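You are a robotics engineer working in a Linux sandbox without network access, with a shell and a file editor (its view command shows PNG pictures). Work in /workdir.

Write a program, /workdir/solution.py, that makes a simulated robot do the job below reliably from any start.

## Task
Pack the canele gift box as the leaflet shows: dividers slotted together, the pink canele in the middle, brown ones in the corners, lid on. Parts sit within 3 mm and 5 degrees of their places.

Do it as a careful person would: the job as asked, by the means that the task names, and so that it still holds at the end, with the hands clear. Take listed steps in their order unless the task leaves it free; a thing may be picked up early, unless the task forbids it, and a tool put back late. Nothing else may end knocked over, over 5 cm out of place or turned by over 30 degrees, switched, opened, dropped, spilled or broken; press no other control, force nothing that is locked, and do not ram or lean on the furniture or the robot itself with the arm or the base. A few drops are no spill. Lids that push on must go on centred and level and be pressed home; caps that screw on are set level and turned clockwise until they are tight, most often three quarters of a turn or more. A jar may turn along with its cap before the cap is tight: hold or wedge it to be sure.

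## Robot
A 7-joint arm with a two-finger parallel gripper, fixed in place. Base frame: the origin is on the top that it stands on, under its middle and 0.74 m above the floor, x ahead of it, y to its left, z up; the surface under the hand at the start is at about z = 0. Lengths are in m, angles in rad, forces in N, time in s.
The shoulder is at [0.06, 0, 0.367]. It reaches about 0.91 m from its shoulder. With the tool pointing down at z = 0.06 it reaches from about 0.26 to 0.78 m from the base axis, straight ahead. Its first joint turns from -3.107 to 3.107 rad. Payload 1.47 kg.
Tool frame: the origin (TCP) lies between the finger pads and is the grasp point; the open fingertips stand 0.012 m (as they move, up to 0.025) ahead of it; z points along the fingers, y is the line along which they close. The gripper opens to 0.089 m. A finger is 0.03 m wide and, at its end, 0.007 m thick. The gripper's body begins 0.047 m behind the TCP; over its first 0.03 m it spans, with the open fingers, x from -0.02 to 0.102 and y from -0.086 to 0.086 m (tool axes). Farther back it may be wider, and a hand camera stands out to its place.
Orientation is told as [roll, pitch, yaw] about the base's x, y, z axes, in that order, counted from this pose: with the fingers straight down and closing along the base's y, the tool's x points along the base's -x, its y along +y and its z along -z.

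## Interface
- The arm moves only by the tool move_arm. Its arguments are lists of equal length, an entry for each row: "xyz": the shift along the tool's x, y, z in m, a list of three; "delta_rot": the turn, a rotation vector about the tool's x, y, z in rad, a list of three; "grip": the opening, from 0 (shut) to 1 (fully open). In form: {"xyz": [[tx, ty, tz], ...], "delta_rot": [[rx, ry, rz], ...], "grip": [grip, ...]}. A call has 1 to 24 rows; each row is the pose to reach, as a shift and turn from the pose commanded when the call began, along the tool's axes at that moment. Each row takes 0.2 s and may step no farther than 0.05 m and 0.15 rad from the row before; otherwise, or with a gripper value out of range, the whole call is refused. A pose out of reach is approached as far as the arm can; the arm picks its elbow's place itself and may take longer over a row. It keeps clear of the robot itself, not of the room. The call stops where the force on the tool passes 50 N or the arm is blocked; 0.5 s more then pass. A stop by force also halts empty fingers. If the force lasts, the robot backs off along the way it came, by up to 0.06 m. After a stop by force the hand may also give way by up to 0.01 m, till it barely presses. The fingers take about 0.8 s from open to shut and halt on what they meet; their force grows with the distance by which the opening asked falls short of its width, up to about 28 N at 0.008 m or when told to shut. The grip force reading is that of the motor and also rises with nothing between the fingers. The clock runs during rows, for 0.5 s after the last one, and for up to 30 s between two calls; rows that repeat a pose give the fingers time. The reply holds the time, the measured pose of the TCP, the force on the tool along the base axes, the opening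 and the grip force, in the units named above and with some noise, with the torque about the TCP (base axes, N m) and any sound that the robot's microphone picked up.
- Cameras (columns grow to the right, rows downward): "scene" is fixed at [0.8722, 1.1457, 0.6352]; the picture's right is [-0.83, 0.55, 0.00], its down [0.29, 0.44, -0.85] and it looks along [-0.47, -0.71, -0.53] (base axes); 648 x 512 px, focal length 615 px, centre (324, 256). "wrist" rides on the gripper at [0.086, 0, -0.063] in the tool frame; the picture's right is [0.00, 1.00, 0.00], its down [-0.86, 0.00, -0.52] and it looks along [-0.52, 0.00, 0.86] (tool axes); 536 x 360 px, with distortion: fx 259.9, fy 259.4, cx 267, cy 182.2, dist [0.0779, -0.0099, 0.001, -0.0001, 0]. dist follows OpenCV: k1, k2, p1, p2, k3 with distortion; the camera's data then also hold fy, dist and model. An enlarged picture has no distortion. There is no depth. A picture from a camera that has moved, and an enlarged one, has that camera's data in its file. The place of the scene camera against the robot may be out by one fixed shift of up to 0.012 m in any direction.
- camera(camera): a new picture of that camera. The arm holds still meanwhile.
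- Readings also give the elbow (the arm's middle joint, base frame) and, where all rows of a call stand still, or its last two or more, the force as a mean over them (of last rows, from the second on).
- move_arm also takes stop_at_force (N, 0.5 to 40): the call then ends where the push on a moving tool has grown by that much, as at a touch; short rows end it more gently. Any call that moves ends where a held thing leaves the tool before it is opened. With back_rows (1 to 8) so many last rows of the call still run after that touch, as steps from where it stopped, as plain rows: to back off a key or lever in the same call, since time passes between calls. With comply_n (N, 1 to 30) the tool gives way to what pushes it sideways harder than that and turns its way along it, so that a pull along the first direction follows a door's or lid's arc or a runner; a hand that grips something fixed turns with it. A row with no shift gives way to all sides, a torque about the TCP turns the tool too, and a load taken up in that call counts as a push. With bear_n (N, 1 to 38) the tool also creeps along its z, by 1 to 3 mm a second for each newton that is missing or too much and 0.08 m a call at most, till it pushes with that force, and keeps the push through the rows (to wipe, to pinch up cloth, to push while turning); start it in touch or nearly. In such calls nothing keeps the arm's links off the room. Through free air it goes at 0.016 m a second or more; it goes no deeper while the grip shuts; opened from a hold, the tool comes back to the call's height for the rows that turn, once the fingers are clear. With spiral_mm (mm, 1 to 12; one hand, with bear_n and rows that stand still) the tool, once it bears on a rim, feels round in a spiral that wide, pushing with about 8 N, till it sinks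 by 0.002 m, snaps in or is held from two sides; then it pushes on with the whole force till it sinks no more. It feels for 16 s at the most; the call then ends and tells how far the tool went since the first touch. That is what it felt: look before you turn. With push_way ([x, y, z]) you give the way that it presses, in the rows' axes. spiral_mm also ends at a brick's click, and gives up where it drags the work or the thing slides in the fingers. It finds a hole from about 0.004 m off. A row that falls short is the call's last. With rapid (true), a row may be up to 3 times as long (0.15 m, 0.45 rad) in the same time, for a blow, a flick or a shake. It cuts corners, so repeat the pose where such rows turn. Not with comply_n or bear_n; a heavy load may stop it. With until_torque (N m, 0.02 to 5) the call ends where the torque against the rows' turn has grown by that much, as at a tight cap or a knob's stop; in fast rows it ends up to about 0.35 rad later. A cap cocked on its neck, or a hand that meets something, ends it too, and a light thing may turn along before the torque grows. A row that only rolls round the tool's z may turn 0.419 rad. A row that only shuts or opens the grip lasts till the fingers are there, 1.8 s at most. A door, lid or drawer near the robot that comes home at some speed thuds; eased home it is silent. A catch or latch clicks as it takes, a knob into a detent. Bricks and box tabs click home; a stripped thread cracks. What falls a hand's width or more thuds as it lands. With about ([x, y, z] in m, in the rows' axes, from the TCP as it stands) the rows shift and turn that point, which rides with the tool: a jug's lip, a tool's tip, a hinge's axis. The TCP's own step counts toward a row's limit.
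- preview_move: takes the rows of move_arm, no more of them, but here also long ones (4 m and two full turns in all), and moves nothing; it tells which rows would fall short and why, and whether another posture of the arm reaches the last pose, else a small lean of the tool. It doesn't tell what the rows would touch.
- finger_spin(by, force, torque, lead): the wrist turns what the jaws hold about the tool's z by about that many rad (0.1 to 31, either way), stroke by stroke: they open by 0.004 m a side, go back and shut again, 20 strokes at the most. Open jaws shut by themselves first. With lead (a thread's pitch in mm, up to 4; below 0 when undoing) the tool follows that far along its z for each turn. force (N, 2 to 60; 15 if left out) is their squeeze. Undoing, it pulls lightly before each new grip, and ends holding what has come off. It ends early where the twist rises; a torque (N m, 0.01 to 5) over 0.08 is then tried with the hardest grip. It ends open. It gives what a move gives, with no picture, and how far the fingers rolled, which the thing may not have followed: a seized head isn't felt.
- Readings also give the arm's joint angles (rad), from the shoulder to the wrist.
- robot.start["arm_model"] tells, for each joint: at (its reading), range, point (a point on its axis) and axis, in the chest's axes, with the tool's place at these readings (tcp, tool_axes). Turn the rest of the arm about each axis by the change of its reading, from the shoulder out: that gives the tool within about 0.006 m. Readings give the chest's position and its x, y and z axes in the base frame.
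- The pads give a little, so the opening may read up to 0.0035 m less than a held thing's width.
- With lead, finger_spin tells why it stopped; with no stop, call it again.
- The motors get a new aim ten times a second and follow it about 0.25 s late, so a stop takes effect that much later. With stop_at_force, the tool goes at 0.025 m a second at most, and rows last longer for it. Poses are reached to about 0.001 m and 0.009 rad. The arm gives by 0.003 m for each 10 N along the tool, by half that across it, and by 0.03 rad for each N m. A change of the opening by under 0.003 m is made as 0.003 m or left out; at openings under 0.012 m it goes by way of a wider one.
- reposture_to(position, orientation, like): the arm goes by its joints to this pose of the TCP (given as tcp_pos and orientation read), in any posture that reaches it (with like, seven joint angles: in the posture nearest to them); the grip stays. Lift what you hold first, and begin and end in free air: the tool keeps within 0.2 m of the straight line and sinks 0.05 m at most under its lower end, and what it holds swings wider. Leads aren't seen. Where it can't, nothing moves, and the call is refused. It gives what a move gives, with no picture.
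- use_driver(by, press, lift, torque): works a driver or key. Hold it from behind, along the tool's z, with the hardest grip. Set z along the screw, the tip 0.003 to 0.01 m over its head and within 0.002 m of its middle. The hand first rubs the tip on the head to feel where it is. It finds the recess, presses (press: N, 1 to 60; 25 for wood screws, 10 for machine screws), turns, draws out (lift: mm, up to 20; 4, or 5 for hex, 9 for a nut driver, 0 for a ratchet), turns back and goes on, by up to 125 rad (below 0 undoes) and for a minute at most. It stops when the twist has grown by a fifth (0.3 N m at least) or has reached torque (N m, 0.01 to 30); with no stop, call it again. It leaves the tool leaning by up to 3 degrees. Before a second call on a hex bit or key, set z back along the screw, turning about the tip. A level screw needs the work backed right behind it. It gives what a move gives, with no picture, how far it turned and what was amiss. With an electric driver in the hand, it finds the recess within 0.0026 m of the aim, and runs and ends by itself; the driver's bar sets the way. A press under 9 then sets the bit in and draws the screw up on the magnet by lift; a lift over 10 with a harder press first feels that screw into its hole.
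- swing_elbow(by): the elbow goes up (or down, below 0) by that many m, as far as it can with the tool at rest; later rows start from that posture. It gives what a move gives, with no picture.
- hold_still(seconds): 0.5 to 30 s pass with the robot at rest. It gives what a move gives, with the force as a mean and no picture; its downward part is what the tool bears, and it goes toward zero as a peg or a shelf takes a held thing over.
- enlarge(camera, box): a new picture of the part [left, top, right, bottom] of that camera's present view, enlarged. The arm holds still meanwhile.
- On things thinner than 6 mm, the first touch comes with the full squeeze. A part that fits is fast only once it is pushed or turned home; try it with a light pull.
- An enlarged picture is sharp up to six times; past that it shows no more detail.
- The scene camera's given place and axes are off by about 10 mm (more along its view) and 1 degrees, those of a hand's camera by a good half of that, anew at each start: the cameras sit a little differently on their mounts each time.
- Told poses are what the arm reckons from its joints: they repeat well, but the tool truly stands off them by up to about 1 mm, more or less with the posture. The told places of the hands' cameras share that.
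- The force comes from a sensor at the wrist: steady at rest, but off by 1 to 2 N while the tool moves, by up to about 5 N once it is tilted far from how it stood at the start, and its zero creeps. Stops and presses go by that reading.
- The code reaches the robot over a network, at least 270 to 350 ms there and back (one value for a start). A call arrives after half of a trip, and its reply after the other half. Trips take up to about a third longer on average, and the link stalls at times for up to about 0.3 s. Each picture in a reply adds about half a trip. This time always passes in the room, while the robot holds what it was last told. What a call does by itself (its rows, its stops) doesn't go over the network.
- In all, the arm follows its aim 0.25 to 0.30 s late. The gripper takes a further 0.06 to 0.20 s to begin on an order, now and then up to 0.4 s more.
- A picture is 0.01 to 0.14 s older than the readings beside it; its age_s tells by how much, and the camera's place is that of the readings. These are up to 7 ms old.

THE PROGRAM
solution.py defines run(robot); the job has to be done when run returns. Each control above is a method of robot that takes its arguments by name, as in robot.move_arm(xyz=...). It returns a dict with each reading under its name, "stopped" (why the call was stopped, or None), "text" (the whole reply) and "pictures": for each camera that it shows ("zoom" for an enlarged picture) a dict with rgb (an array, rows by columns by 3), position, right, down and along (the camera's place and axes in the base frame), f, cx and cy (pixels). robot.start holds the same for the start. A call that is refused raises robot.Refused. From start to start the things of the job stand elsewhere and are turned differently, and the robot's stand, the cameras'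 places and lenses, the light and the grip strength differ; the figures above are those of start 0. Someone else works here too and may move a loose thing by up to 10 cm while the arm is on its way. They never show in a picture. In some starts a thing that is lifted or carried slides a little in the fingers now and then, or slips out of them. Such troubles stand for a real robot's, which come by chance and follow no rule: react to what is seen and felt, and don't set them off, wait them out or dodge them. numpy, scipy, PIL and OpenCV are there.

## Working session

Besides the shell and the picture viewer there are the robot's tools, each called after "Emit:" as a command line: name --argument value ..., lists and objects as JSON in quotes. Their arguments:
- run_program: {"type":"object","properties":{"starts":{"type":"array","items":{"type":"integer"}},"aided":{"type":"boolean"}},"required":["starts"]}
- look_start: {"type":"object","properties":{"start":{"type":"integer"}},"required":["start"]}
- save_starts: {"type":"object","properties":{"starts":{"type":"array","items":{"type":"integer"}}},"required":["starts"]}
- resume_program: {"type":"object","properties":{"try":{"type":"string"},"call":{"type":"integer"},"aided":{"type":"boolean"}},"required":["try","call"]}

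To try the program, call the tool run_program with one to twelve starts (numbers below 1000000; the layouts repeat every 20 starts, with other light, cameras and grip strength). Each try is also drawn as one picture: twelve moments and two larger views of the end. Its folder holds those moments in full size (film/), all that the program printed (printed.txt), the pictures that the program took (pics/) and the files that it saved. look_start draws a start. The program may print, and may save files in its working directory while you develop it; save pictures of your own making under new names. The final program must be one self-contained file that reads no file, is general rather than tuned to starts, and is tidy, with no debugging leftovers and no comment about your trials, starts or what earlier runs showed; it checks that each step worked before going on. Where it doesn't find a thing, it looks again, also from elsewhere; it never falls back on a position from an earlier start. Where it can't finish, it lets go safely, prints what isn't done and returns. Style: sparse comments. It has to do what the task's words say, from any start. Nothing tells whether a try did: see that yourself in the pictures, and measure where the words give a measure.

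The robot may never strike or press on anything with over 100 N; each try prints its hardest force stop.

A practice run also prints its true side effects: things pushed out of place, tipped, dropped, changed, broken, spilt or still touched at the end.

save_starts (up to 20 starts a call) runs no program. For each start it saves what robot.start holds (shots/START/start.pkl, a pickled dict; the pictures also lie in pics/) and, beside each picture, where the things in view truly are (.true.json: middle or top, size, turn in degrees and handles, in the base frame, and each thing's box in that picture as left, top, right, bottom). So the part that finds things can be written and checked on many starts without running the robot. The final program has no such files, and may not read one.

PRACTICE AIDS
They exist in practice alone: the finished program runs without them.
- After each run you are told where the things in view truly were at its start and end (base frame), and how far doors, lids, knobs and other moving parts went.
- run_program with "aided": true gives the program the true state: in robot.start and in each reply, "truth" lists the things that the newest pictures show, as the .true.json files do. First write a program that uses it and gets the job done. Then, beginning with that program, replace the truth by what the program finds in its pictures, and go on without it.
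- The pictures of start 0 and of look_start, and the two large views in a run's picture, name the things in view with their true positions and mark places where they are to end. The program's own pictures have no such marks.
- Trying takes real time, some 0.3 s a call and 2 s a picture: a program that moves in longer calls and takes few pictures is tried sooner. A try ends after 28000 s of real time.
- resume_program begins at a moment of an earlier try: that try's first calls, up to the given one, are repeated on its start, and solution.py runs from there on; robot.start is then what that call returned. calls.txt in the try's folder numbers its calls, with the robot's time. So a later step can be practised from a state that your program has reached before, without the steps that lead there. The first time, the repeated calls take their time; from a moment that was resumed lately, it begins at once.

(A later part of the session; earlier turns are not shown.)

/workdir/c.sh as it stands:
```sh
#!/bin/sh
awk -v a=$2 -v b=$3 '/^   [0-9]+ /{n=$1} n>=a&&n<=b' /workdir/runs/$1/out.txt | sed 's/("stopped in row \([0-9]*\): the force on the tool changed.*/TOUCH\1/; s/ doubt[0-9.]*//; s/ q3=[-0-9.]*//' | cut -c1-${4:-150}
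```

```bash
cd /workdir && ./c.sh 029_start20 20 105 200 | grep -v "fit#.*box"
```

```text
   21 move t37 [492.3 507.1  68. ] F[-0.1, 0.1, 0.2] w18.0/18.0 g0.1 q=1.0,-0.2,1.2,0.2,0.9,0.7 e0.47  
   22 move t40 [491.3 506.5  47.4] F[0.1, 0.0, 0.1] w18.4/18.0 g0.0 q=1.1,-0.2,1.2,0.2,0.9,0.7 e0.46 touch5 
   23 move t42 [491.4 506.4  47.3] F[0.1, 0.0, 0.2] w2.9/0.0 g25.2 q=1.1,-0.2,1.2,0.2,0.9,0.7 e0.46  
   24 move t44 [491.3 506.3  89.2] F[0.1, 0.1, -0.5] w2.9/0.0 g24.7 q=1.0,-0.2,1.3,0.2,0.9,0.7 e0.48  
   25 move t48 [446.2 345.8 103.2] F[0.1, -0.2, 0.0] w2.9/0.0 g25.1 q=0.5,0.1,2.0,-0.1,0.6,-0.9 e0.59  
     fit#27 divider_in_hand div-white [446.4 346.2 65.9 y97.7 t0.1] d[ 0.  -0.3  0. ] m1.00 n21 err [-0.6  1.2 -0.1] tyaw -82.0 ttilt 0
     end_on -0.2
   28 move t51 [448.1 326.1  78.4] F[0.3, 0.1, -0.2] w2.9/0.0 g24.5 q=0.6,0.1,2.1,-0.1,0.5,-0.9 e0.59  
   29 move t55 [448.4 325.9  59.2] F[-0.2, 0.0, 0.3] w2.9/0.0 g24.5 q=0.6,0.1,2.1,-0.1,0.5,-0.9 e0.58 touch3 
   30 move t58 [448.5 326.3  43.2] F[0.2, 0.0, 0.7] w2.9/0.0 g24.9 q=0.6,0.1,2.1,-0.1,0.4,-0.9 e0.57 touch5 TOUCH10
   31 move t60 [448.6 326.2  43.2] F[0.1, 0.1, 0.4] w13.0/13.0 g0.1 q=0.6,0.1,2.1,-0.1,0.4,-0.9 e0.57  
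   32 move t61 [447.  325.5  99.4] F[-0.6, 0.0, 0.1] w13.0/13.0 g0.1 q=0.5,0.1,2.1,-0.1,0.5,-0.9 e0.60  
   33 move t65 [415.8 321.9 192. ] F[0.2, 0.3, 0.0] w88.9/88.8 g0.0 q=0.1,-0.4,2.4,-0.5,0.3,1.1 e0.65  
   34 repo t66 [416.5 322.2 191.6] F[0.2, 0.2, 0.1] w88.9/-1.0 g0.1 q=0.1,-0.1,2.4,-0.6,0.4,1.1 e0.65  
     fit#35 divider_sits div-white [449.0 326.2 6.0 y97.3 t0.0] d[-0.1 -0.5  0. ] m1.00 n52 err [0.  0.2 0. ] tyaw -83.0 ttilt 0
STEP pack_divider white
   36 move t69 [452.2 461.4 250.8] F[0.0, 0.1, 0.2] w88.9/88.8 g0.0 q=0.3,0.3,2.0,-0.2,0.5,0.1 e0.63  
   37 repo t70 [452.6 461.8 251.7] F[-0.1, 0.5, 0.2] w88.9/-1.0 g0.0 q=0.3,0.0,2.0,-0.0,0.5,0.0 e0.63  
   39 move t74 [505.5 471.8  98.4] F[-0.3, 0.0, -0.1] w18.0/18.0 g0.0 q=0.9,-0.1,1.4,0.1,0.9,0.7 e0.51  
     fit#40 fetch_divider div-white [494.7 472.8 10.0 y1.5 t0.0] d[0.  0.7 0. ] m0.90 n47 err [1.7 0.8 0. ] tyaw -178.0 ttilt 0
     end_on -2.0
   41 move t75 [492.4 472.3  65.8] F[-0.1, 0.2, -0.2] w18.0/18.0 g0.0 q=0.9,-0.1,1.4,0.1,0.8,0.7 e0.50  
   42 move t77 [492.7 472.7  47.5] F[0.0, 0.3, 0.1] w18.0/18.0 g0.0 q=1.0,-0.1,1.4,0.1,0.8,0.7 e0.49 touch5 
   43 move t79 [492.7 472.6  47.7] F[-0.1, 0.2, 0.2] w2.9/0.0 g24.7 q=1.0,-0.1,1.4,0.1,0.8,0.7 e0.49  
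   44 move t80 [492.9 472.1  89.3] F[0.1, 0.1, -0.1] w2.9/0.0 g24.2 q=0.9,-0.1,1.4,0.1,0.8,0.7 e0.51  
   45 move t82 [496.3 445.3  92.6] F[-0.3, 0.3, 0.0] w14.8/14.9 g0.1 q=0.8,-0.0,1.5,0.0,0.8,0.4 e0.53  
   46 move t84 [496.8 445.2  93. ] F[-0.2, 0.0, 0.1] w0.0/0.0 g22.3 q=0.8,-0.0,1.5,0.0,0.8,0.4 e0.53  
INJECTED drop row 4 of 19
TROUBLE pack_divider the move was stopped: the held thing left the tool (injected) call 46
   47 move t85 [496.8 445.2  92.9] F[-0.3, 0.1, 0.0] w11.9/12.0 g0.1 q=0.8,-0.0,1.5,0.0,0.8,0.4 e0.53  
   48 move t86 [496.7 444.9 119.5] F[-0.1, 0.1, 0.1] w11.9/12.0 g0.1 q=0.8,-0.0,1.5,0.0,0.8,0.4 e0.54  
STEP pack_divider white
   49 move t88 [417. 322. 191.] F[0.4, 0.4, -0.1] w88.9/88.8 g0.0 q=0.1,-0.4,2.4,-0.5,0.3,1.1 e0.65  
   50 repo t90 [416.6 322.2 191. ] F[-0.1, 0.0, 0.3] w88.9/-1.0 g0.0 q=0.1,0.0,2.4,-0.6,0.4,1.2 e0.65  
     fit#51 divider_sits div-white [499.4 333.4 6.0 y97.1 t0.0] d[0.5 2.5 0. ] m0.10 n5 err [50.4  7.4  0. ] tyaw -83.0 ttilt 0
   52 move t92 [447.4 397.  256.5] F[-0.1, 0.4, 0.8] w88.9/88.8 g0.0 q=0.2,0.1,2.0,-0.3,0.7,0.9 e0.64  
   54 move t95 [446.9 356.9 171.7] F[0.1, 0.4, 0.1] w43.2/43.0 g0.0 q=0.3,-0.0,2.2,-0.6,0.4,1.2 e0.63  
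   56 move t96 [439.9 431.8 171.8] F[0.3, 0.5, 0.4] w43.2/43.0 g0.0 q=0.4,0.0,2.0,-0.5,0.5,1.2 e0.61  
   58 move t98 [431.9 506.5 172. ] F[0.3, 0.4, 0.0] w43.2/43.0 g0.0 q=0.6,0.0,1.8,-0.5,0.6,1.3 e0.58  
   DIVIDER white [ 36. 107.   7.] yaw -2 tilt 115 m0.99 ('err', array([-0. , -0.1, -0.1]), 'tilt', 112)
STEP lay_across_corner
   60 move t103 [498.6 412.   70.4] F[-0.2, -0.1, -0.1] w33.1/33.0 g0.0 q=0.9,0.6,1.9,-0.1,0.3,0.5 e0.52  
   61 repo t106 [499.  410.3  70.4] F[-0.2, 0.0, -0.2] w33.1/-1.0 g0.0 q=0.7,0.0,1.8,0.9,0.4,-0.2 e0.55  
   62 move t107 [498.8 428.2  37.5] F[0.6, 0.2, 2.6] w32.8/33.0 g0.0 q=0.8,0.1,1.8,0.9,0.4,-0.2 e0.52  
   63 move t108 [498.2 427.5  37.1] F[0.0, 0.4, 1.7] w33.1/33.0 g0.1 q=0.8,0.1,1.8,0.9,0.4,-0.2 e0.52 touch3 TOUCH3
TROUBLE lay_across_corner the fingers met something beside the divider call 63
   64 move t111 [497.4 426.9  89.4] F[-0.1, 0.1, -0.2] w33.1/33.0 g0.1 q=0.7,0.0,1.8,0.8,0.5,-0.1 e0.55  
STEP drag_divider
   65 move t113 [531.9 444.3  76.1] F[0.0, 0.1, 0.2] w0.0/0.0 g21.6 q=1.0,-0.3,1.4,0.4,0.9,0.5 e0.49  
   66 repo t114 [531.8 444.   77. ] F[0.3, -0.1, -0.2] w0.0/-1.0 g21.8 q=0.9,0.0,1.4,-0.0,0.8,0.7 e0.50  
   67 move t115 [532.3 444.8  53.3] F[0.9, 0.6, 0.7] w0.0/0.0 g21.2 q=1.0,0.0,1.4,-0.0,0.8,0.7 e0.48  
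   68 move t117 [532.1 444.3  48.2] F[0.8, 0.1, 1.1] w0.0/0.0 g21.4 q=1.0,0.0,1.4,-0.0,0.8,0.7 e0.48 touch4 TOUCH5
   69 move t118 [532.1 444.3  48.2] F[-0.9, -1.4, 4.2] w0.0/0.0 g21.5 q=1.0,0.0,1.4,-0.0,0.8,0.7 e0.48  
   70 move t122 [613.8 452.4  48.2] F[-2.2, -0.4, 4.6] w0.0/0.0 g21.8 q=1.4,0.0,0.7,-0.0,1.1,0.6 e0.38  
   71 move t125 [613.3 453.4 129.4] F[0.2, 0.0, 0.1] w0.0/0.0 g21.2 q=1.2,0.0,0.7,-0.0,1.2,0.6 e0.43  
   72 move t127 [447.5 396.9 255.5] F[0.3, 0.0, 0.3] w88.9/88.8 g0.1 q=0.2,-0.1,2.0,-0.2,0.7,0.9 e0.64  
   74 move t130 [518.6 346.9 171.2] F[0.5, -0.1, 0.3] w43.2/43.0 g0.1 q=0.4,-0.2,2.1,-0.3,0.4,0.9 e0.61  
   76 move t132 [443.4 347.8 171. ] F[0.6, -0.4, -0.1] w43.2/43.0 g0.0 q=0.3,-0.2,2.3,-0.5,0.3,1.1 e0.63  
   78 move t133 [367.9 351.  170.7] F[0.1, 0.1, 0.3] w43.2/43.0 g0.1 q=0.2,-0.3,2.4,-0.6,0.3,1.3 e0.65  
   DIVIDER white [30. 26. 19.] yaw 81 tilt 1 m0.79 ('err', array([ 0.4, -0.1, -0.1]), 'tilt', 0)
   80 move t139 [501.3 359.4  92.6] F[0.3, 0.1, 0.1] w8.3/9.0 g0.1 q=0.7,0.3,1.8,-0.3,0.7,-0.7 e0.56  
   81 move t140 [500.6 359.   62.9] F[0.2, 0.0, 0.0] w8.3/9.0 g0.0 q=0.8,0.2,1.8,-0.3,0.6,-0.6 e0.55  
   82 move t142 [501.  359.5  43.2] F[0.2, 0.0, 0.4] w8.3/9.0 g0.1 q=0.8,0.2,1.8,-0.3,0.6,-0.6 e0.54 touch5 
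   83 move t143 [500.9 359.4  43.1] F[0.2, 0.1, 0.4] w2.9/0.0 g24.8 q=0.8,0.2,1.8,-0.3,0.6,-0.6 e0.54  
   84 move t145 [500.2 359.3  90.1] F[0.0, 0.2, -0.1] w2.9/0.0 g25.1 q=0.7,0.3,1.8,-0.3,0.7,-0.6 e0.56  
   85 move t146 [500.1 353.5 103.1] F[0.6, 0.0, 0.1] w2.9/0.0 g24.7 q=0.7,0.3,1.8,-0.3,0.7,-0.8 e0.57  
   87 move t149 [555.3 378.3 103.1] F[0.1, 0.0, 0.4] w2.9/0.0 g24.7 q=0.8,0.3,1.5,-0.3,0.8,-0.7 e0.53  
     fit#89 divider_in_hand div-white [555.9 377.6 65.9 y88.0 t0.3] d[ 0.  -0.5  0. ] m1.00 n21 err [-0.1  0.7 -0.1] tyaw -92.0 ttilt 0
     end_on -0.0
   90 move t151 [554.4 357.8  78.4] F[0.1, 0.1, 0.2] w2.9/0.0 g24.8 q=0.8,0.3,1.6,-0.3,0.7,-0.7 e0.53  
   91 move t155 [554.9 358.6  59. ] F[0.4, 0.0, 0.2] w2.9/0.0 g24.7 q=0.9,0.2,1.6,-0.3,0.7,-0.7 e0.52 touch3 
   92 move t158 [555.5 358.5  43. ] F[0.1, -0.2, 1.2] w2.9/0.0 g25.0 q=0.9,0.2,1.6,-0.3,0.7,-0.7 e0.50 touch5 TOUCH10
   93 move t160 [554.6 358.2  43.4] F[0.3, -0.1, 0.3] w13.0/13.0 g0.1 q=0.9,0.2,1.6,-0.3,0.7,-0.7 e0.51  
   94 move t162 [554.5 357.7  99.5] F[0.0, 0.1, 0.1] w13.0/13.0 g0.0 q=0.8,0.3,1.6,-0.3,0.8,-0.7 e0.54  
   95 move t166 [469.7 360.5 191. ] F[0.2, 0.0, 0.4] w88.9/88.8 g0.1 q=0.3,-0.3,2.1,-0.4,0.5,1.2 e0.63  
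     fit#96 divider_sits div-white [555.8 358.0 6.0 y87.9 t0.0] d[ 0.6 -0.5  0. ] m0.65 n34 err [-0.2 -0.   0. ] tyaw -92.0 ttilt 0
STEP pack_divider red
   97 move t168 [460.6 438.8 253.6] F[0.0, 0.6, 0.3] w88.9/88.8 g0.0 q=0.3,0.1,2.0,-0.1,0.6,0.0 e0.63  
   99 move t172 [501.8 541.4  99.2] F[0.5, -0.4, 0.6] w18.4/18.0 g0.0 q=1.1,-0.0,1.0,0.0,1.1,0.9 e0.45  
     fit#100 fetch_divider div-red [491.2 541.0 10.0 y1.4 t0.0] d[0.  0.7 0. ] m0.77 n40 err [ 0.2 -0.   0. ] tyaw -179.0 ttilt 0
     end_on -0.8
   101 move t174 [491.  541.3  68. ] F[0.0, -0.1, 0.2] w18.4/18.0 g0.1 q=1.1,-0.0,1.0,0.0,1.0,0.9 e0.44  
   102 move t177 [490.4 540.7  46.5] F[0.2, -0.2, 0.2] w18.4/18.0 g0.1 q=1.2,-0.0,1.0,0.0,1.0,0.9 e0.43 touch5 
   103 move t179 [490.5 540.5  46.5] F[0.1, 0.0, 0.7] w2.9/0.0 g25.1 q=1.2,-0.0,1.0,0.0,1.0,0.9 e0.43  
   104 move t180 [490.1 540.1  89.6] F[0.2, -0.2, 0.0] w2.9/0.0 g25.3 q=1.1,-0.0,1.0,0.0,1.0,0.9 e0.46  
   105 move t183 [546.1 342.1 101.2] F[0.1, 0.0, 0.4] w14.8/14.9 g0.0 q=0.7,-0.1,1.7,0.1,0.7,0.6 e0.55  
```

```bash
cd /workdir && ./c.sh 029_start22 28 100 200 | grep -v "fit#.*box"; grep DIVIDER runs/029_start{22,24,26,32,39}/out.txt | cut -c1-150
```

```text
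   28 move t56 [408.2 492.   95.5] F[0.2, -0.1, 0.5] w0.0/0.0 g18.0 q=0.8,-0.1,1.6,0.1,0.7,0.2 e0.54  
INJECTED drop row 6 of 18
TROUBLE pack_divider the move was stopped: the held thing left the tool (injected) call 28
   29 move t58 [408.2 492.   95.4] F[0.1, -0.3, 0.2] w11.9/12.0 g0.0 q=0.8,-0.1,1.6,0.1,0.7,0.2 e0.54  
   30 move t59 [408.1 491.8 119.7] F[0.2, -0.2, 0.1] w11.9/12.0 g0.1 q=0.7,-0.1,1.7,0.1,0.8,0.2 e0.56  
STEP pack_divider white
   31 move t62 [345.2 371.1 190.3] F[-0.1, 0.0, 0.2] w88.8/88.8 g0.0 q=0.1,-0.6,2.4,-0.5,0.5,1.4 e0.65  
   32 repo t64 [345.2 370.8 192. ] F[0.3, 0.0, 0.2] w88.8/-1.0 g0.1 q=0.1,0.0,2.4,-0.6,0.5,1.5 e0.65  
     fit#33 divider_sits div-white [377.4 370.5 6.0 y89.8 t0.0] d[0. 0. 0.] m0.00 n0 err [ -46.6 -129.5   11. ] tyaw -172.0 ttilt 106
   34 move t66 [375.  467.9 254.4] F[0.2, -0.2, -0.2] w88.8/88.8 g0.0 q=0.3,0.1,1.9,-0.3,0.8,1.3 e0.63  
   36 move t68 [378.1 423.7 170.5] F[0.2, -0.1, -0.2] w43.2/43.0 g0.0 q=0.3,-0.0,2.1,-0.6,0.5,1.5 e0.63  
   38 move t70 [367.  497.1 171.1] F[0.2, -0.5, -0.1] w43.2/43.0 g0.0 q=0.5,0.0,1.9,-0.5,0.7,1.5 e0.60  
   40 move t72 [354.5 572.2 171.5] F[0.0, -0.5, 0.1] w43.2/43.0 g0.0 q=0.7,0.1,1.6,-0.5,0.8,1.5 e0.56  
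   DIVIDER white [ 19. 129.   9.] yaw 9 tilt 114 m0.99 ('err', array([-0.1, -0.7,  1.2]), 'tilt', 106)
STEP lay_across_corner
   42 move t76 [426.3 470.5  73.4] F[-0.2, -0.2, -0.4] w33.2/33.0 g0.0 q=0.8,0.6,2.0,-0.3,0.2,0.7 e0.53  
   43 repo t78 [425.1 471.4  74. ] F[0.0, -0.2, -0.1] w33.2/-1.0 g0.0 q=0.7,0.0,1.9,0.9,0.3,-0.1 e0.55  
   44 move t80 [425.1 475.6  60.2] F[-0.6, -0.6, 1.7] w32.7/33.0 g0.1 q=0.8,0.0,1.9,0.9,0.3,-0.1 e0.55  ('stopped in row 2: the force on the tool passed its limit at 69 N (the readings are from after 
TROUBLE lay_across_corner the move was stopped: stopped in row 2: the force on the tool passed its limit at 69 N (the readings are from after the stop); the commanded pose is now the measured one call
TROUBLE pack_divider the move was stopped: stopped in row 2: the force on the tool passed its limit at 69 N (the readings are from after the stop); the commanded pose is now the measured one call 44
   45 move t81 [425.7 475.1  61.1] F[0.2, -0.5, 2.5] w44.8/44.7 g0.0 q=0.8,0.0,1.9,0.9,0.3,-0.1 e0.55  
   46 move t83 [425.8 476.5 119.9] F[-0.2, 0.3, 0.0] w44.8/44.7 g0.0 q=0.6,-0.0,1.9,0.8,0.4,0.0 e0.58  
STEP pack_divider white
   47 move t84 [346.2 369.2 191.5] F[0.4, 0.4, 0.1] w88.3/88.8 g0.1 q=0.2,-1.0,2.4,-0.2,0.4,1.2 e0.65  
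   48 repo t87 [345.7 370.9 191.4] F[0.1, -0.2, 0.1] w88.3/-1.0 g0.0 q=0.1,0.0,2.4,-0.6,0.5,1.5 e0.65  
     fit#49 divider_sits div-white [377.4 367.2 6.0 y89.8 t0.0] d[0. 0. 0.] m0.00 n0 err [ -46.6 -132.8   11. ] tyaw -172.0 ttilt 106
   50 move t89 [374.5 466.9 255.9] F[0.2, -0.4, 0.1] w88.3/88.8 g0.0 q=0.3,0.1,1.9,-0.3,0.8,1.3 e0.63  
   52 move t92 [377.6 423.1 171.3] F[0.5, 0.2, -0.2] w42.9/43.0 g0.1 q=0.3,-0.0,2.2,-0.6,0.5,1.5 e0.63  
   54 move t94 [366.8 497.4 170.8] F[-0.1, -0.4, 0.2] w42.9/43.0 g0.1 q=0.5,0.0,1.9,-0.5,0.7,1.5 e0.60  
   56 move t96 [353.8 571.7 171.5] F[0.1, -0.7, 0.0] w42.9/43.0 g0.1 q=0.7,0.1,1.6,-0.5,0.8,1.5 e0.56  
   DIVIDER white [ 19. 132.   9.] yaw 9 tilt 114 m0.97 ('err', array([-0.1, -0.7,  1.2]), 'tilt', 106)
STEP lay_across_corner
   58 move t100 [424.9 470.9  73. ] F[-0.1, -0.1, -0.4] w32.7/33.0 g0.0 q=0.8,0.6,2.0,-0.3,0.2,0.7 e0.53  
   59 repo t103 [425.6 471.   73.7] F[0.1, 0.1, -0.1] w32.7/-1.0 g0.1 q=0.7,0.0,1.9,0.9,0.3,-0.1 e0.56  
   60 move t104 [425.5 485.4  37.7] F[0.7, -0.1, 0.1] w32.7/33.0 g0.1 q=0.8,0.1,1.8,0.9,0.3,-0.1 e0.53  
   61 move t106 [424.2 488.8  32.3] F[0.3, -0.4, 0.4] w32.7/33.0 g0.0 q=0.8,0.1,1.8,0.9,0.3,-0.1 e0.52 touch3 TOUCH6
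TROUBLE lay_across_corner the fingers met something beside the divider call 61
   62 move t109 [424.5 488.6  90.7] F[-0.1, -0.1, 0.4] w32.7/33.0 g0.1 q=0.7,-0.0,1.9,0.8,0.4,-0.0 e0.56  
STEP drag_divider
   63 move t111 [459.1 505.2  80.1] F[0.1, -0.2, 0.1] w0.0/0.0 g18.2 q=1.0,-0.4,1.4,0.4,0.9,0.5 e0.49  
   64 repo t112 [458.9 504.5  79.7] F[0.5, -0.1, 0.1] w0.0/-1.0 g18.4 q=0.9,0.0,1.4,0.0,0.8,0.8 e0.50  
   65 move t114 [459.5 505.8  56.6] F[0.0, 0.1, 0.0] w0.0/0.0 g18.3 q=1.0,-0.0,1.4,0.0,0.8,0.8 e0.49  
   66 move t117 [458.5 505.   36.6] F[0.0, -0.6, 1.2] w0.0/0.0 g18.0 q=1.0,-0.0,1.4,0.0,0.8,0.8 e0.48 touch4 TOUCH11
   67 move t118 [458.4 505.   36.3] F[0.5, -0.3, 2.5] w0.0/0.0 g17.8 q=1.0,-0.0,1.4,0.0,0.7,0.8 e0.48  
   68 move t123 [550.8 518.1  34.3] F[-0.4, 0.2, 0.5] w0.0/0.0 g18.0 q=1.4,-0.0,0.7,0.0,1.1,0.7 e0.37  
   69 move t124 [556.5 519.   35.1] F[0.0, -0.1, -0.4] w0.0/0.0 g17.9 q=1.5,-0.0,0.5,0.0,1.2,0.7 e0.35  
   70 move t126 [555.9 519.1 129.4] F[-0.3, 0.1, 0.2] w0.0/0.0 g17.6 q=1.2,0.0,0.7,0.0,1.2,0.7 e0.42  
   71 move t128 [374.8 466.2 255.1] F[0.0, -0.1, 0.1] w88.3/88.8 g0.1 q=0.3,-0.1,1.9,-0.3,0.8,1.2 e0.63  
   73 move t131 [442.1 434.3 170.4] F[0.3, 0.1, 0.2] w43.2/43.0 g0.1 q=0.5,-0.2,2.0,-0.4,0.5,1.2 e0.61  
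   75 move t132 [426.9 507.6 170.5] F[0.3, -0.6, 0.0] w43.2/43.0 g0.0 q=0.6,-0.2,1.7,-0.3,0.6,1.3 e0.58  
   77 move t134 [411.  581.  171.2] F[0.4, -0.2, -0.7] w43.2/43.0 g0.1 q=0.8,-0.1,1.4,-0.3,0.8,1.3 e0.54  
   DIVIDER white [ 82. 142.   1.] yaw 11 tilt 100 m0.84 ('err', array([ 0.6, -0.3, -1.1]), 'tilt', 90)
STEP lay_across_corner
   79 move t138 [487.2 508.7  70.9] F[0.4, -0.5, -0.2] w33.2/33.0 g0.1 q=1.0,0.1,1.3,-0.1,0.9,0.7 e0.48  
   80 move t139 [486.5 509.7  36.1] F[-0.9, -0.6, 4.4] w33.2/33.0 g0.1 q=1.1,0.1,1.2,-0.1,0.8,0.7 e0.46  
   81 move t141 [486.7 508.9  36.3] F[-0.1, -0.8, 1.2] w33.2/33.0 g0.0 q=1.1,0.1,1.2,-0.1,0.8,0.7 e0.46 touch3 TOUCH3
TROUBLE lay_across_corner the fingers met something beside the divider call 81
   82 move t143 [486.1 508.3  88.9] F[0.4, 0.1, 0.1] w33.2/33.0 g0.1 q=1.0,0.1,1.3,-0.1,0.9,0.7 e0.49  
STEP drag_divider
   83 move t144 [520.6 514.8  66.9] F[-0.2, -0.2, 0.1] w0.0/0.0 g16.1 q=1.1,0.1,1.0,-0.1,1.0,0.7 e0.44  
   84 move t146 [520.7 514.7  41.5] F[-0.2, 0.2, -0.3] w0.0/0.0 g16.3 q=1.2,0.1,1.0,-0.1,1.0,0.7 e0.42  
   85 move t149 [521.5 515.6  27.9] F[0.1, -0.3, 0.1] w0.0/0.0 g16.2 q=1.2,0.1,1.0,-0.1,0.9,0.7 e0.41 touch4 TOUCH10
   86 move t150 [521.2 515.9  27.9] F[-0.3, 0.2, 2.5] w0.0/0.0 g16.3 q=1.2,0.1,1.0,-0.1,0.9,0.7 e0.41  
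   87 move t153 [554.8 521.5  27.7] F[-0.9, 0.3, 4.3] w0.0/0.0 g15.8 q=1.5,-0.2,0.4,0.2,1.2,0.6 e0.33  
   88 move t154 [556.2 522.3 128.6] F[0.0, 0.1, 0.1] w0.0/0.0 g16.2 q=1.3,-0.0,0.6,0.0,1.3,0.6 e0.41  
   89 move t157 [375.4 468.  255.2] F[0.1, -0.4, -0.1] w88.8/88.8 g0.1 q=0.3,-0.2,1.9,-0.2,0.8,1.2 e0.63  
   91 move t159 [429.7 465.7 170.2] F[0.5, -0.3, -0.1] w43.2/43.0 g0.0 q=0.5,-0.2,1.9,-0.3,0.6,1.3 e0.60  
   93 move t161 [415.6 539.7 170.8] F[0.0, -0.2, -0.1] w43.2/43.0 g0.1 q=0.7,-0.2,1.6,-0.3,0.7,1.3 e0.56  
   95 move t163 [401.6 613.4 171.3] F[-0.1, -0.8, -0.2] w43.2/43.0 g0.0 q=0.9,-0.2,1.3,-0.3,0.9,1.3 e0.51  
   DIVIDER white [ 69. 172.  24.] yaw 11 tilt 0 m0.76 ('err', array([-0.5,  0.2,  0.6]), 'tilt', 0)
   97 move t167 [477.3 541.   97.6] F[0.0, 0.0, 0.2] w8.4/9.0 g0.1 q=1.0,0.1,1.1,-0.1,1.0,0.8 e0.47  
   98 move t169 [478.2 540.   68.5] F[-0.1, -0.1, 0.0] w8.4/9.0 g0.1 q=1.1,0.1,1.1,-0.1,0.9,0.8 e0.46  
   99 move t172 [477.6 539.9  47.6] F[0.0, -0.2, 0.2] w8.4/9.0 g0.0 q=1.1,0.1,1.1,-0.1,0.9,0.8 e0.44 touch5 
   100 move t174 [477.6 540.   47.7] F[0.2, -0.5, 0.3] w2.7/0.0 g18.5 q=1.1,0.1,1.1,-0.1,0.9,0.8 e0.44  
runs/029_start22/out.txt:   DIVIDER white [ 19. 129.   9.] yaw 9 tilt 114 m0.99 ('err', array([-0.1, -0.7,  1.2]), 'tilt', 106)
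runs/029_start22/out.txt:   DIVIDER white [ 19. 132.   9.] yaw 9 tilt 114 m0.97 ('err', array([-0.1, -0.7,  1.2]), 'tilt', 106)
runs/029_start22/out.txt:   DIVIDER white [ 82. 142.   1.] yaw 11 tilt 100 m0.84 ('err', array([ 0.6, -0.3, -1.1]), 'tilt', 90)
runs/029_start22/out.txt:   DIVIDER white [ 69. 172.  24.] yaw 11 tilt 0 m0.76 ('err', array([-0.5,  0.2,  0.6]), 'tilt', 0)
runs/029_start22/out.txt:   DIVIDER white [ 65. 139.   4.] yaw 11 tilt 101 m0.57 ('err', array([-43.2,  -8.5,   1.7]), 'tilt', 90)
runs/029_start22/out.txt:   DIVIDER white [144. 154.   2.] yaw 11 tilt 99 m0.95 ('err', array([-0.1,  0.6,  0.4]), 'tilt', 90)
runs/029_start22/out.txt:   DIVIDER white [144. 154.   1.] yaw 11 tilt 97 m0.85 ('err', array([ 0.1,  0.3, -1. ]), 'tilt', 90)
runs/029_start22/out.txt:   DIVIDER white [145. 154.   3.] yaw 11 tilt 100 m0.85 ('err', array([0.2, 0.8, 0.8]), 'tilt', 90)
runs/029_start22/out.txt:   DIVIDER white [144. 154.   1.] yaw 11 tilt 84 m0.90 ('err', array([-0.1,  0.7, -1.2]), 'tilt', 90)
runs/029_start22/out.txt:   DIVIDER white [144. 154.   1.] yaw 11 tilt 83 m0.93 ('err', array([-0.2,  0.7, -0.7]), 'tilt', 90)
runs/029_start22/out.txt:   DIVIDER white [144. 154.   3.] yaw 11 tilt 99 m0.90 ('err', array([-0.2,  0.6,  0.8]), 'tilt', 90)
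runs/029_start24/out.txt:   DIVIDER red [-23. 114.   7.] yaw 8 tilt 122 m0.97 ('err', array([ 0.2,  0.2, -0.5]), 'tilt', 118)
runs/029_start24/out.txt:   DIVIDER red [ -5. 139.   6.] yaw 9 tilt 115 m0.97 ('err', array([-0.6,  0.4, -0.9]), 'tilt', 114)
runs/029_start24/out.txt:   DIVIDER red [ 14. 153.   6.] yaw 13 tilt 114 m1.00 ('err', array([-0.3,  0.2,  0.3]), 'tilt', 113)
runs/029_start24/out.txt:   DIVIDER red [ 31. 153.   0.] yaw 23 tilt 91 m0.95 ('err', array([-0.5,  0.1, -1.7]), 'tilt', 90)
runs/029_start24/out.txt:   DIVIDER red [ 60. 168.   1.] yaw 23 tilt 87 m0.92 ('err', array([-0. ,  0.1, -1.5]), 'tilt', 90)
runs/029_start24/out.txt:   DIVIDER red [ 68. 165.   0.] yaw 22 tilt 90 m0.94 ('err', array([ 0. , -0. , -1.7]), 'tilt', 90)
runs/029_start26/out.txt:   DIVIDER white [-16. 171.  16.] yaw -179 tilt 62 m0.94 ('err', array([-0.4, -1.3, -0.5]), 'tilt', 66)
runs/029_start26/out.txt:   DIVIDER white [-16. 171.  16.] yaw -179 tilt 62 m0.92 ('err', array([-0.5, -1.2, -0.7]), 'tilt', 66)
runs/029_start26/out.txt:   DIVIDER white [-16. 171.  17.] yaw -179 tilt 63 m0.91 ('err', array([-0.6, -1.2, -0.5]), 'tilt', 66)
runs/029_start26/out.txt:   DIVIDER white [-16. 171.  16.] yaw -179 tilt 62 m0.92 ('err', array([-0.7, -1.1, -0.5]), 'tilt', 66)
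runs/029_start26/out.txt:   DIVIDER white [-16. 171.  17.] yaw -179 tilt 62 m0.95 ('err', array([-0.5, -1.2, -0.3]), 'tilt', 66)
runs/029_start26/out.txt:   DIVIDER white [-16. 171.  16.] yaw -179 tilt 62 m0.92 ('err', array([-0.5, -1.4, -0.6]), 'tilt', 66)
runs/029_start32/out.txt:   DIVIDER white [-28. 139.  23.] yaw 9 tilt 1 m0.69 ('err', array([-0.4, -0.1,  0.2]), 'tilt', 0)
runs/029_start39/out.txt:   DIVIDER white [-24.  31.  35.] yaw 82 tilt 12 m0.83 ('err', array([ 1.2, -0. , -0.1]), 'tilt', 12)
runs/029_start39/out.txt:   DIVIDER red [  1. 201.  23.] yaw -5 tilt 1 m0.92 ('err', array([0.2, 0.5, 0.3]), 'tilt', 0)
```

```bash
cd /workdir && ./c.sh 029_start22 174 225 160 | grep -v "fit#.*box" | grep -A9 DIVIDER | head -50;  ./c.sh 029_start24 158 175 160 | grep -v "fit#.*box"; grep -n "fingertip\|def finger" dev/*.py | head -5
```

```text
   DIVIDER white [144. 154.   2.] yaw 11 tilt 99 m0.95 ('err', array([-0.1,  0.6,  0.4]), 'tilt', 90)
STEP lay_across_corner
   179 move t310 [547.5 521.8  72.7] F[0.2, 0.0, 0.1] w32.7/33.0 g0.0 q=1.3,0.2,0.7,-0.2,1.2,0.7 e0.39  
   180 move t312 [547.4 521.   35.5] F[-0.8, -0.6, 1.9] w32.7/33.0 g0.1 q=1.4,0.2,0.6,-0.2,1.1,0.7 e0.36  
   181 move t313 [548.3 521.1  35.5] F[0.4, -0.3, 0.4] w32.7/33.0 g0.1 q=1.4,0.2,0.6,-0.2,1.1,0.7 e0.36 touch3 TOUCH3
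TROUBLE lay_across_corner the fingers met something beside the divider call 181
   182 move t316 [548.2 520.4  89.6] F[0.0, -0.4, 0.0] w32.7/33.0 g0.0 q=1.3,0.2,0.7,-0.2,1.2,0.7 e0.40  
STEP drag_divider
TROUBLE drag_divider there is no room for the fingers beside the divider call 182
TROUBLE pack_divider there is no room for the fingers beside the divider call 182
--
   DIVIDER white [144. 154.   1.] yaw 11 tilt 97 m0.85 ('err', array([ 0.1,  0.3, -1. ]), 'tilt', 90)
STEP lay_across_corner
   199 move t341 [548.2 522.1  74. ] F[0.4, 0.9, 1.8] w32.7/33.0 g0.0 q=1.3,0.1,0.7,-0.1,1.1,0.7 e0.40  
   200 move t342 [549.  520.6  35.2] F[-0.7, -1.4, 3.1] w32.4/33.0 g0.0 q=1.4,0.1,0.7,-0.1,1.1,0.7 e0.37  
   201 move t344 [549.2 520.6  35.1] F[0.6, -0.5, 1.7] w32.4/33.0 g0.0 q=1.4,0.1,0.7,-0.1,1.1,0.7 e0.37 touch3 TOUCH3
TROUBLE lay_across_corner the fingers met something beside the divider call 201
   202 move t346 [548.4 519.1  89.5] F[0.5, -0.1, 0.1] w32.7/33.0 g0.0 q=1.3,0.1,0.8,-0.1,1.1,0.7 e0.41  
STEP drag_divider
TROUBLE drag_divider there is no room for the fingers beside the divider call 202
TROUBLE pack_divider there is no room for the fingers beside the divider call 202
--
   DIVIDER white [145. 154.   3.] yaw 11 tilt 100 m0.85 ('err', array([0.2, 0.8, 0.8]), 'tilt', 90)
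STEP lay_across_corner
   219 move t372 [549.5 521.3  74. ] F[0.2, -0.1, 0.2] w33.2/33.0 g0.2 q=1.3,0.0,0.7,0.0,1.2,0.6 e0.39  
   220 move t374 [549.3 521.1  35.3] F[-0.2, -0.1, 0.6] w33.2/33.0 g0.1 q=1.4,0.0,0.6,0.0,1.2,0.6 e0.35  
   221 move t376 [549.2 520.7  35.3] F[0.8, 0.0, 0.4] w33.2/33.0 g0.1 q=1.4,0.0,0.6,0.0,1.1,0.6 e0.36 touch3 TOUCH3
TROUBLE lay_across_corner the fingers met something beside the divider call 221
   222 move t378 [549.3 521.   89.9] F[-0.1, -0.3, -0.3] w33.2/33.0 g0.1 q=1.3,0.0,0.7,0.0,1.2,0.6 e0.40  
STEP drag_divider
TROUBLE drag_divider there is no room for the fingers beside the divider call 222
TROUBLE pack_divider there is no room for the fingers beside the divider call 222
   159 move t276 [463.1 457.  171.6] F[-0.1, -1.0, 0.3] w42.8/43.0 g0.1 q=0.5,0.0,1.8,-0.5,0.6,1.4 e0.59  
   161 move t278 [439.5 528.3 171.2] F[-0.5, -0.7, 0.4] w42.8/43.0 g0.1 q=0.7,0.0,1.6,-0.5,0.8,1.4 e0.56  
   DIVIDER red [ 31. 153.   0.] yaw 23 tilt 91 m0.95 ('err', array([-0.5,  0.1, -1.7]), 'tilt', 90)
STEP lay_across_corner
   163 move t282 [522.2 453.4  71.1] F[-0.1, 0.0, 0.0] w32.8/33.0 g0.1 q=1.0,0.3,1.4,-0.3,0.8,0.6 e0.49  
   164 repo t284 [523.  452.8  70.8] F[0.2, -0.3, 0.2] w32.8/-1.0 g0.1 q=0.9,0.0,1.4,-0.0,0.8,0.5 e0.50  
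   165 move t285 [522.8 453.3  34.7] F[-0.8, -1.2, 4.4] w32.8/33.0 g0.1 q=1.0,0.0,1.3,-0.0,0.8,0.5 e0.47  
   166 move t286 [522.9 453.   34.7] F[0.5, -0.6, 1.7] w32.8/33.0 g0.1 q=1.0,0.0,1.3,-0.0,0.8,0.5 e0.47 touch3 TOUCH3
TROUBLE lay_across_corner the fingers met something beside the divider call 166
   167 move t288 [522.3 452.7  89.9] F[0.2, -0.2, 0.2] w32.8/33.0 g0.0 q=0.9,0.0,1.4,-0.0,0.8,0.5 e0.51  
STEP drag_divider
   168 move t291 [555.4 464.7  63.4] F[0.0, -0.4, 0.2] w0.0/0.0 g22.3 q=1.1,0.0,1.1,-0.0,0.9,0.4 e0.46  
   169 move t292 [555.1 464.4  39. ] F[0.0, -0.8, -0.1] w0.0/0.0 g23.0 q=1.1,0.0,1.1,-0.0,0.9,0.4 e0.44  
   170 move t295 [555.8 464.9  27.4] F[0.1, 0.1, 0.7] w0.0/0.0 g21.9 q=1.2,0.0,1.1,-0.0,0.9,0.4 e0.43 touch4 TOUCH9
   171 move t296 [556.1 465.2  27.4] F[-0.7, -0.8, 3.3] w0.0/0.0 g22.0 q=1.2,0.0,1.1,-0.0,0.9,0.4 e0.43  
   172 move t299 [595.3 479.1  27.2] F[-1.3, -0.3, 4.2] w0.0/0.0 g22.2 q=1.6,0.0,0.4,-0.0,1.2,0.4 e0.32  (None, ['out of reach, approached as far as the arm can
   173 hold t301 [595.3 479.1  27.2] F[-1.2, -0.3, 4.1] w0.0/-1.0 g21.8 q=1.6,0.0,0.4,-0.0,1.2,0.4 e0.32  
TROUBLE drag_divider the hand fell short of its goal call 173
TROUBLE pack_divider the hand fell short of its goal call 173
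   174 move t303 [595.6 478.6  28. ] F[0.9, -1.3, 2.3] w11.6/12.0 g0.0 q=1.5,0.0,0.4,-0.0,1.2,0.4 e0.32  
   175 move t304 [594.2 477.7 117.3] F[0.2, -0.3, -0.1] w12.0/12.0 g0.0 q=1.2,0.0,0.7,-0.0,1.2,0.4 e0.42  
STEP pack_divider red
```

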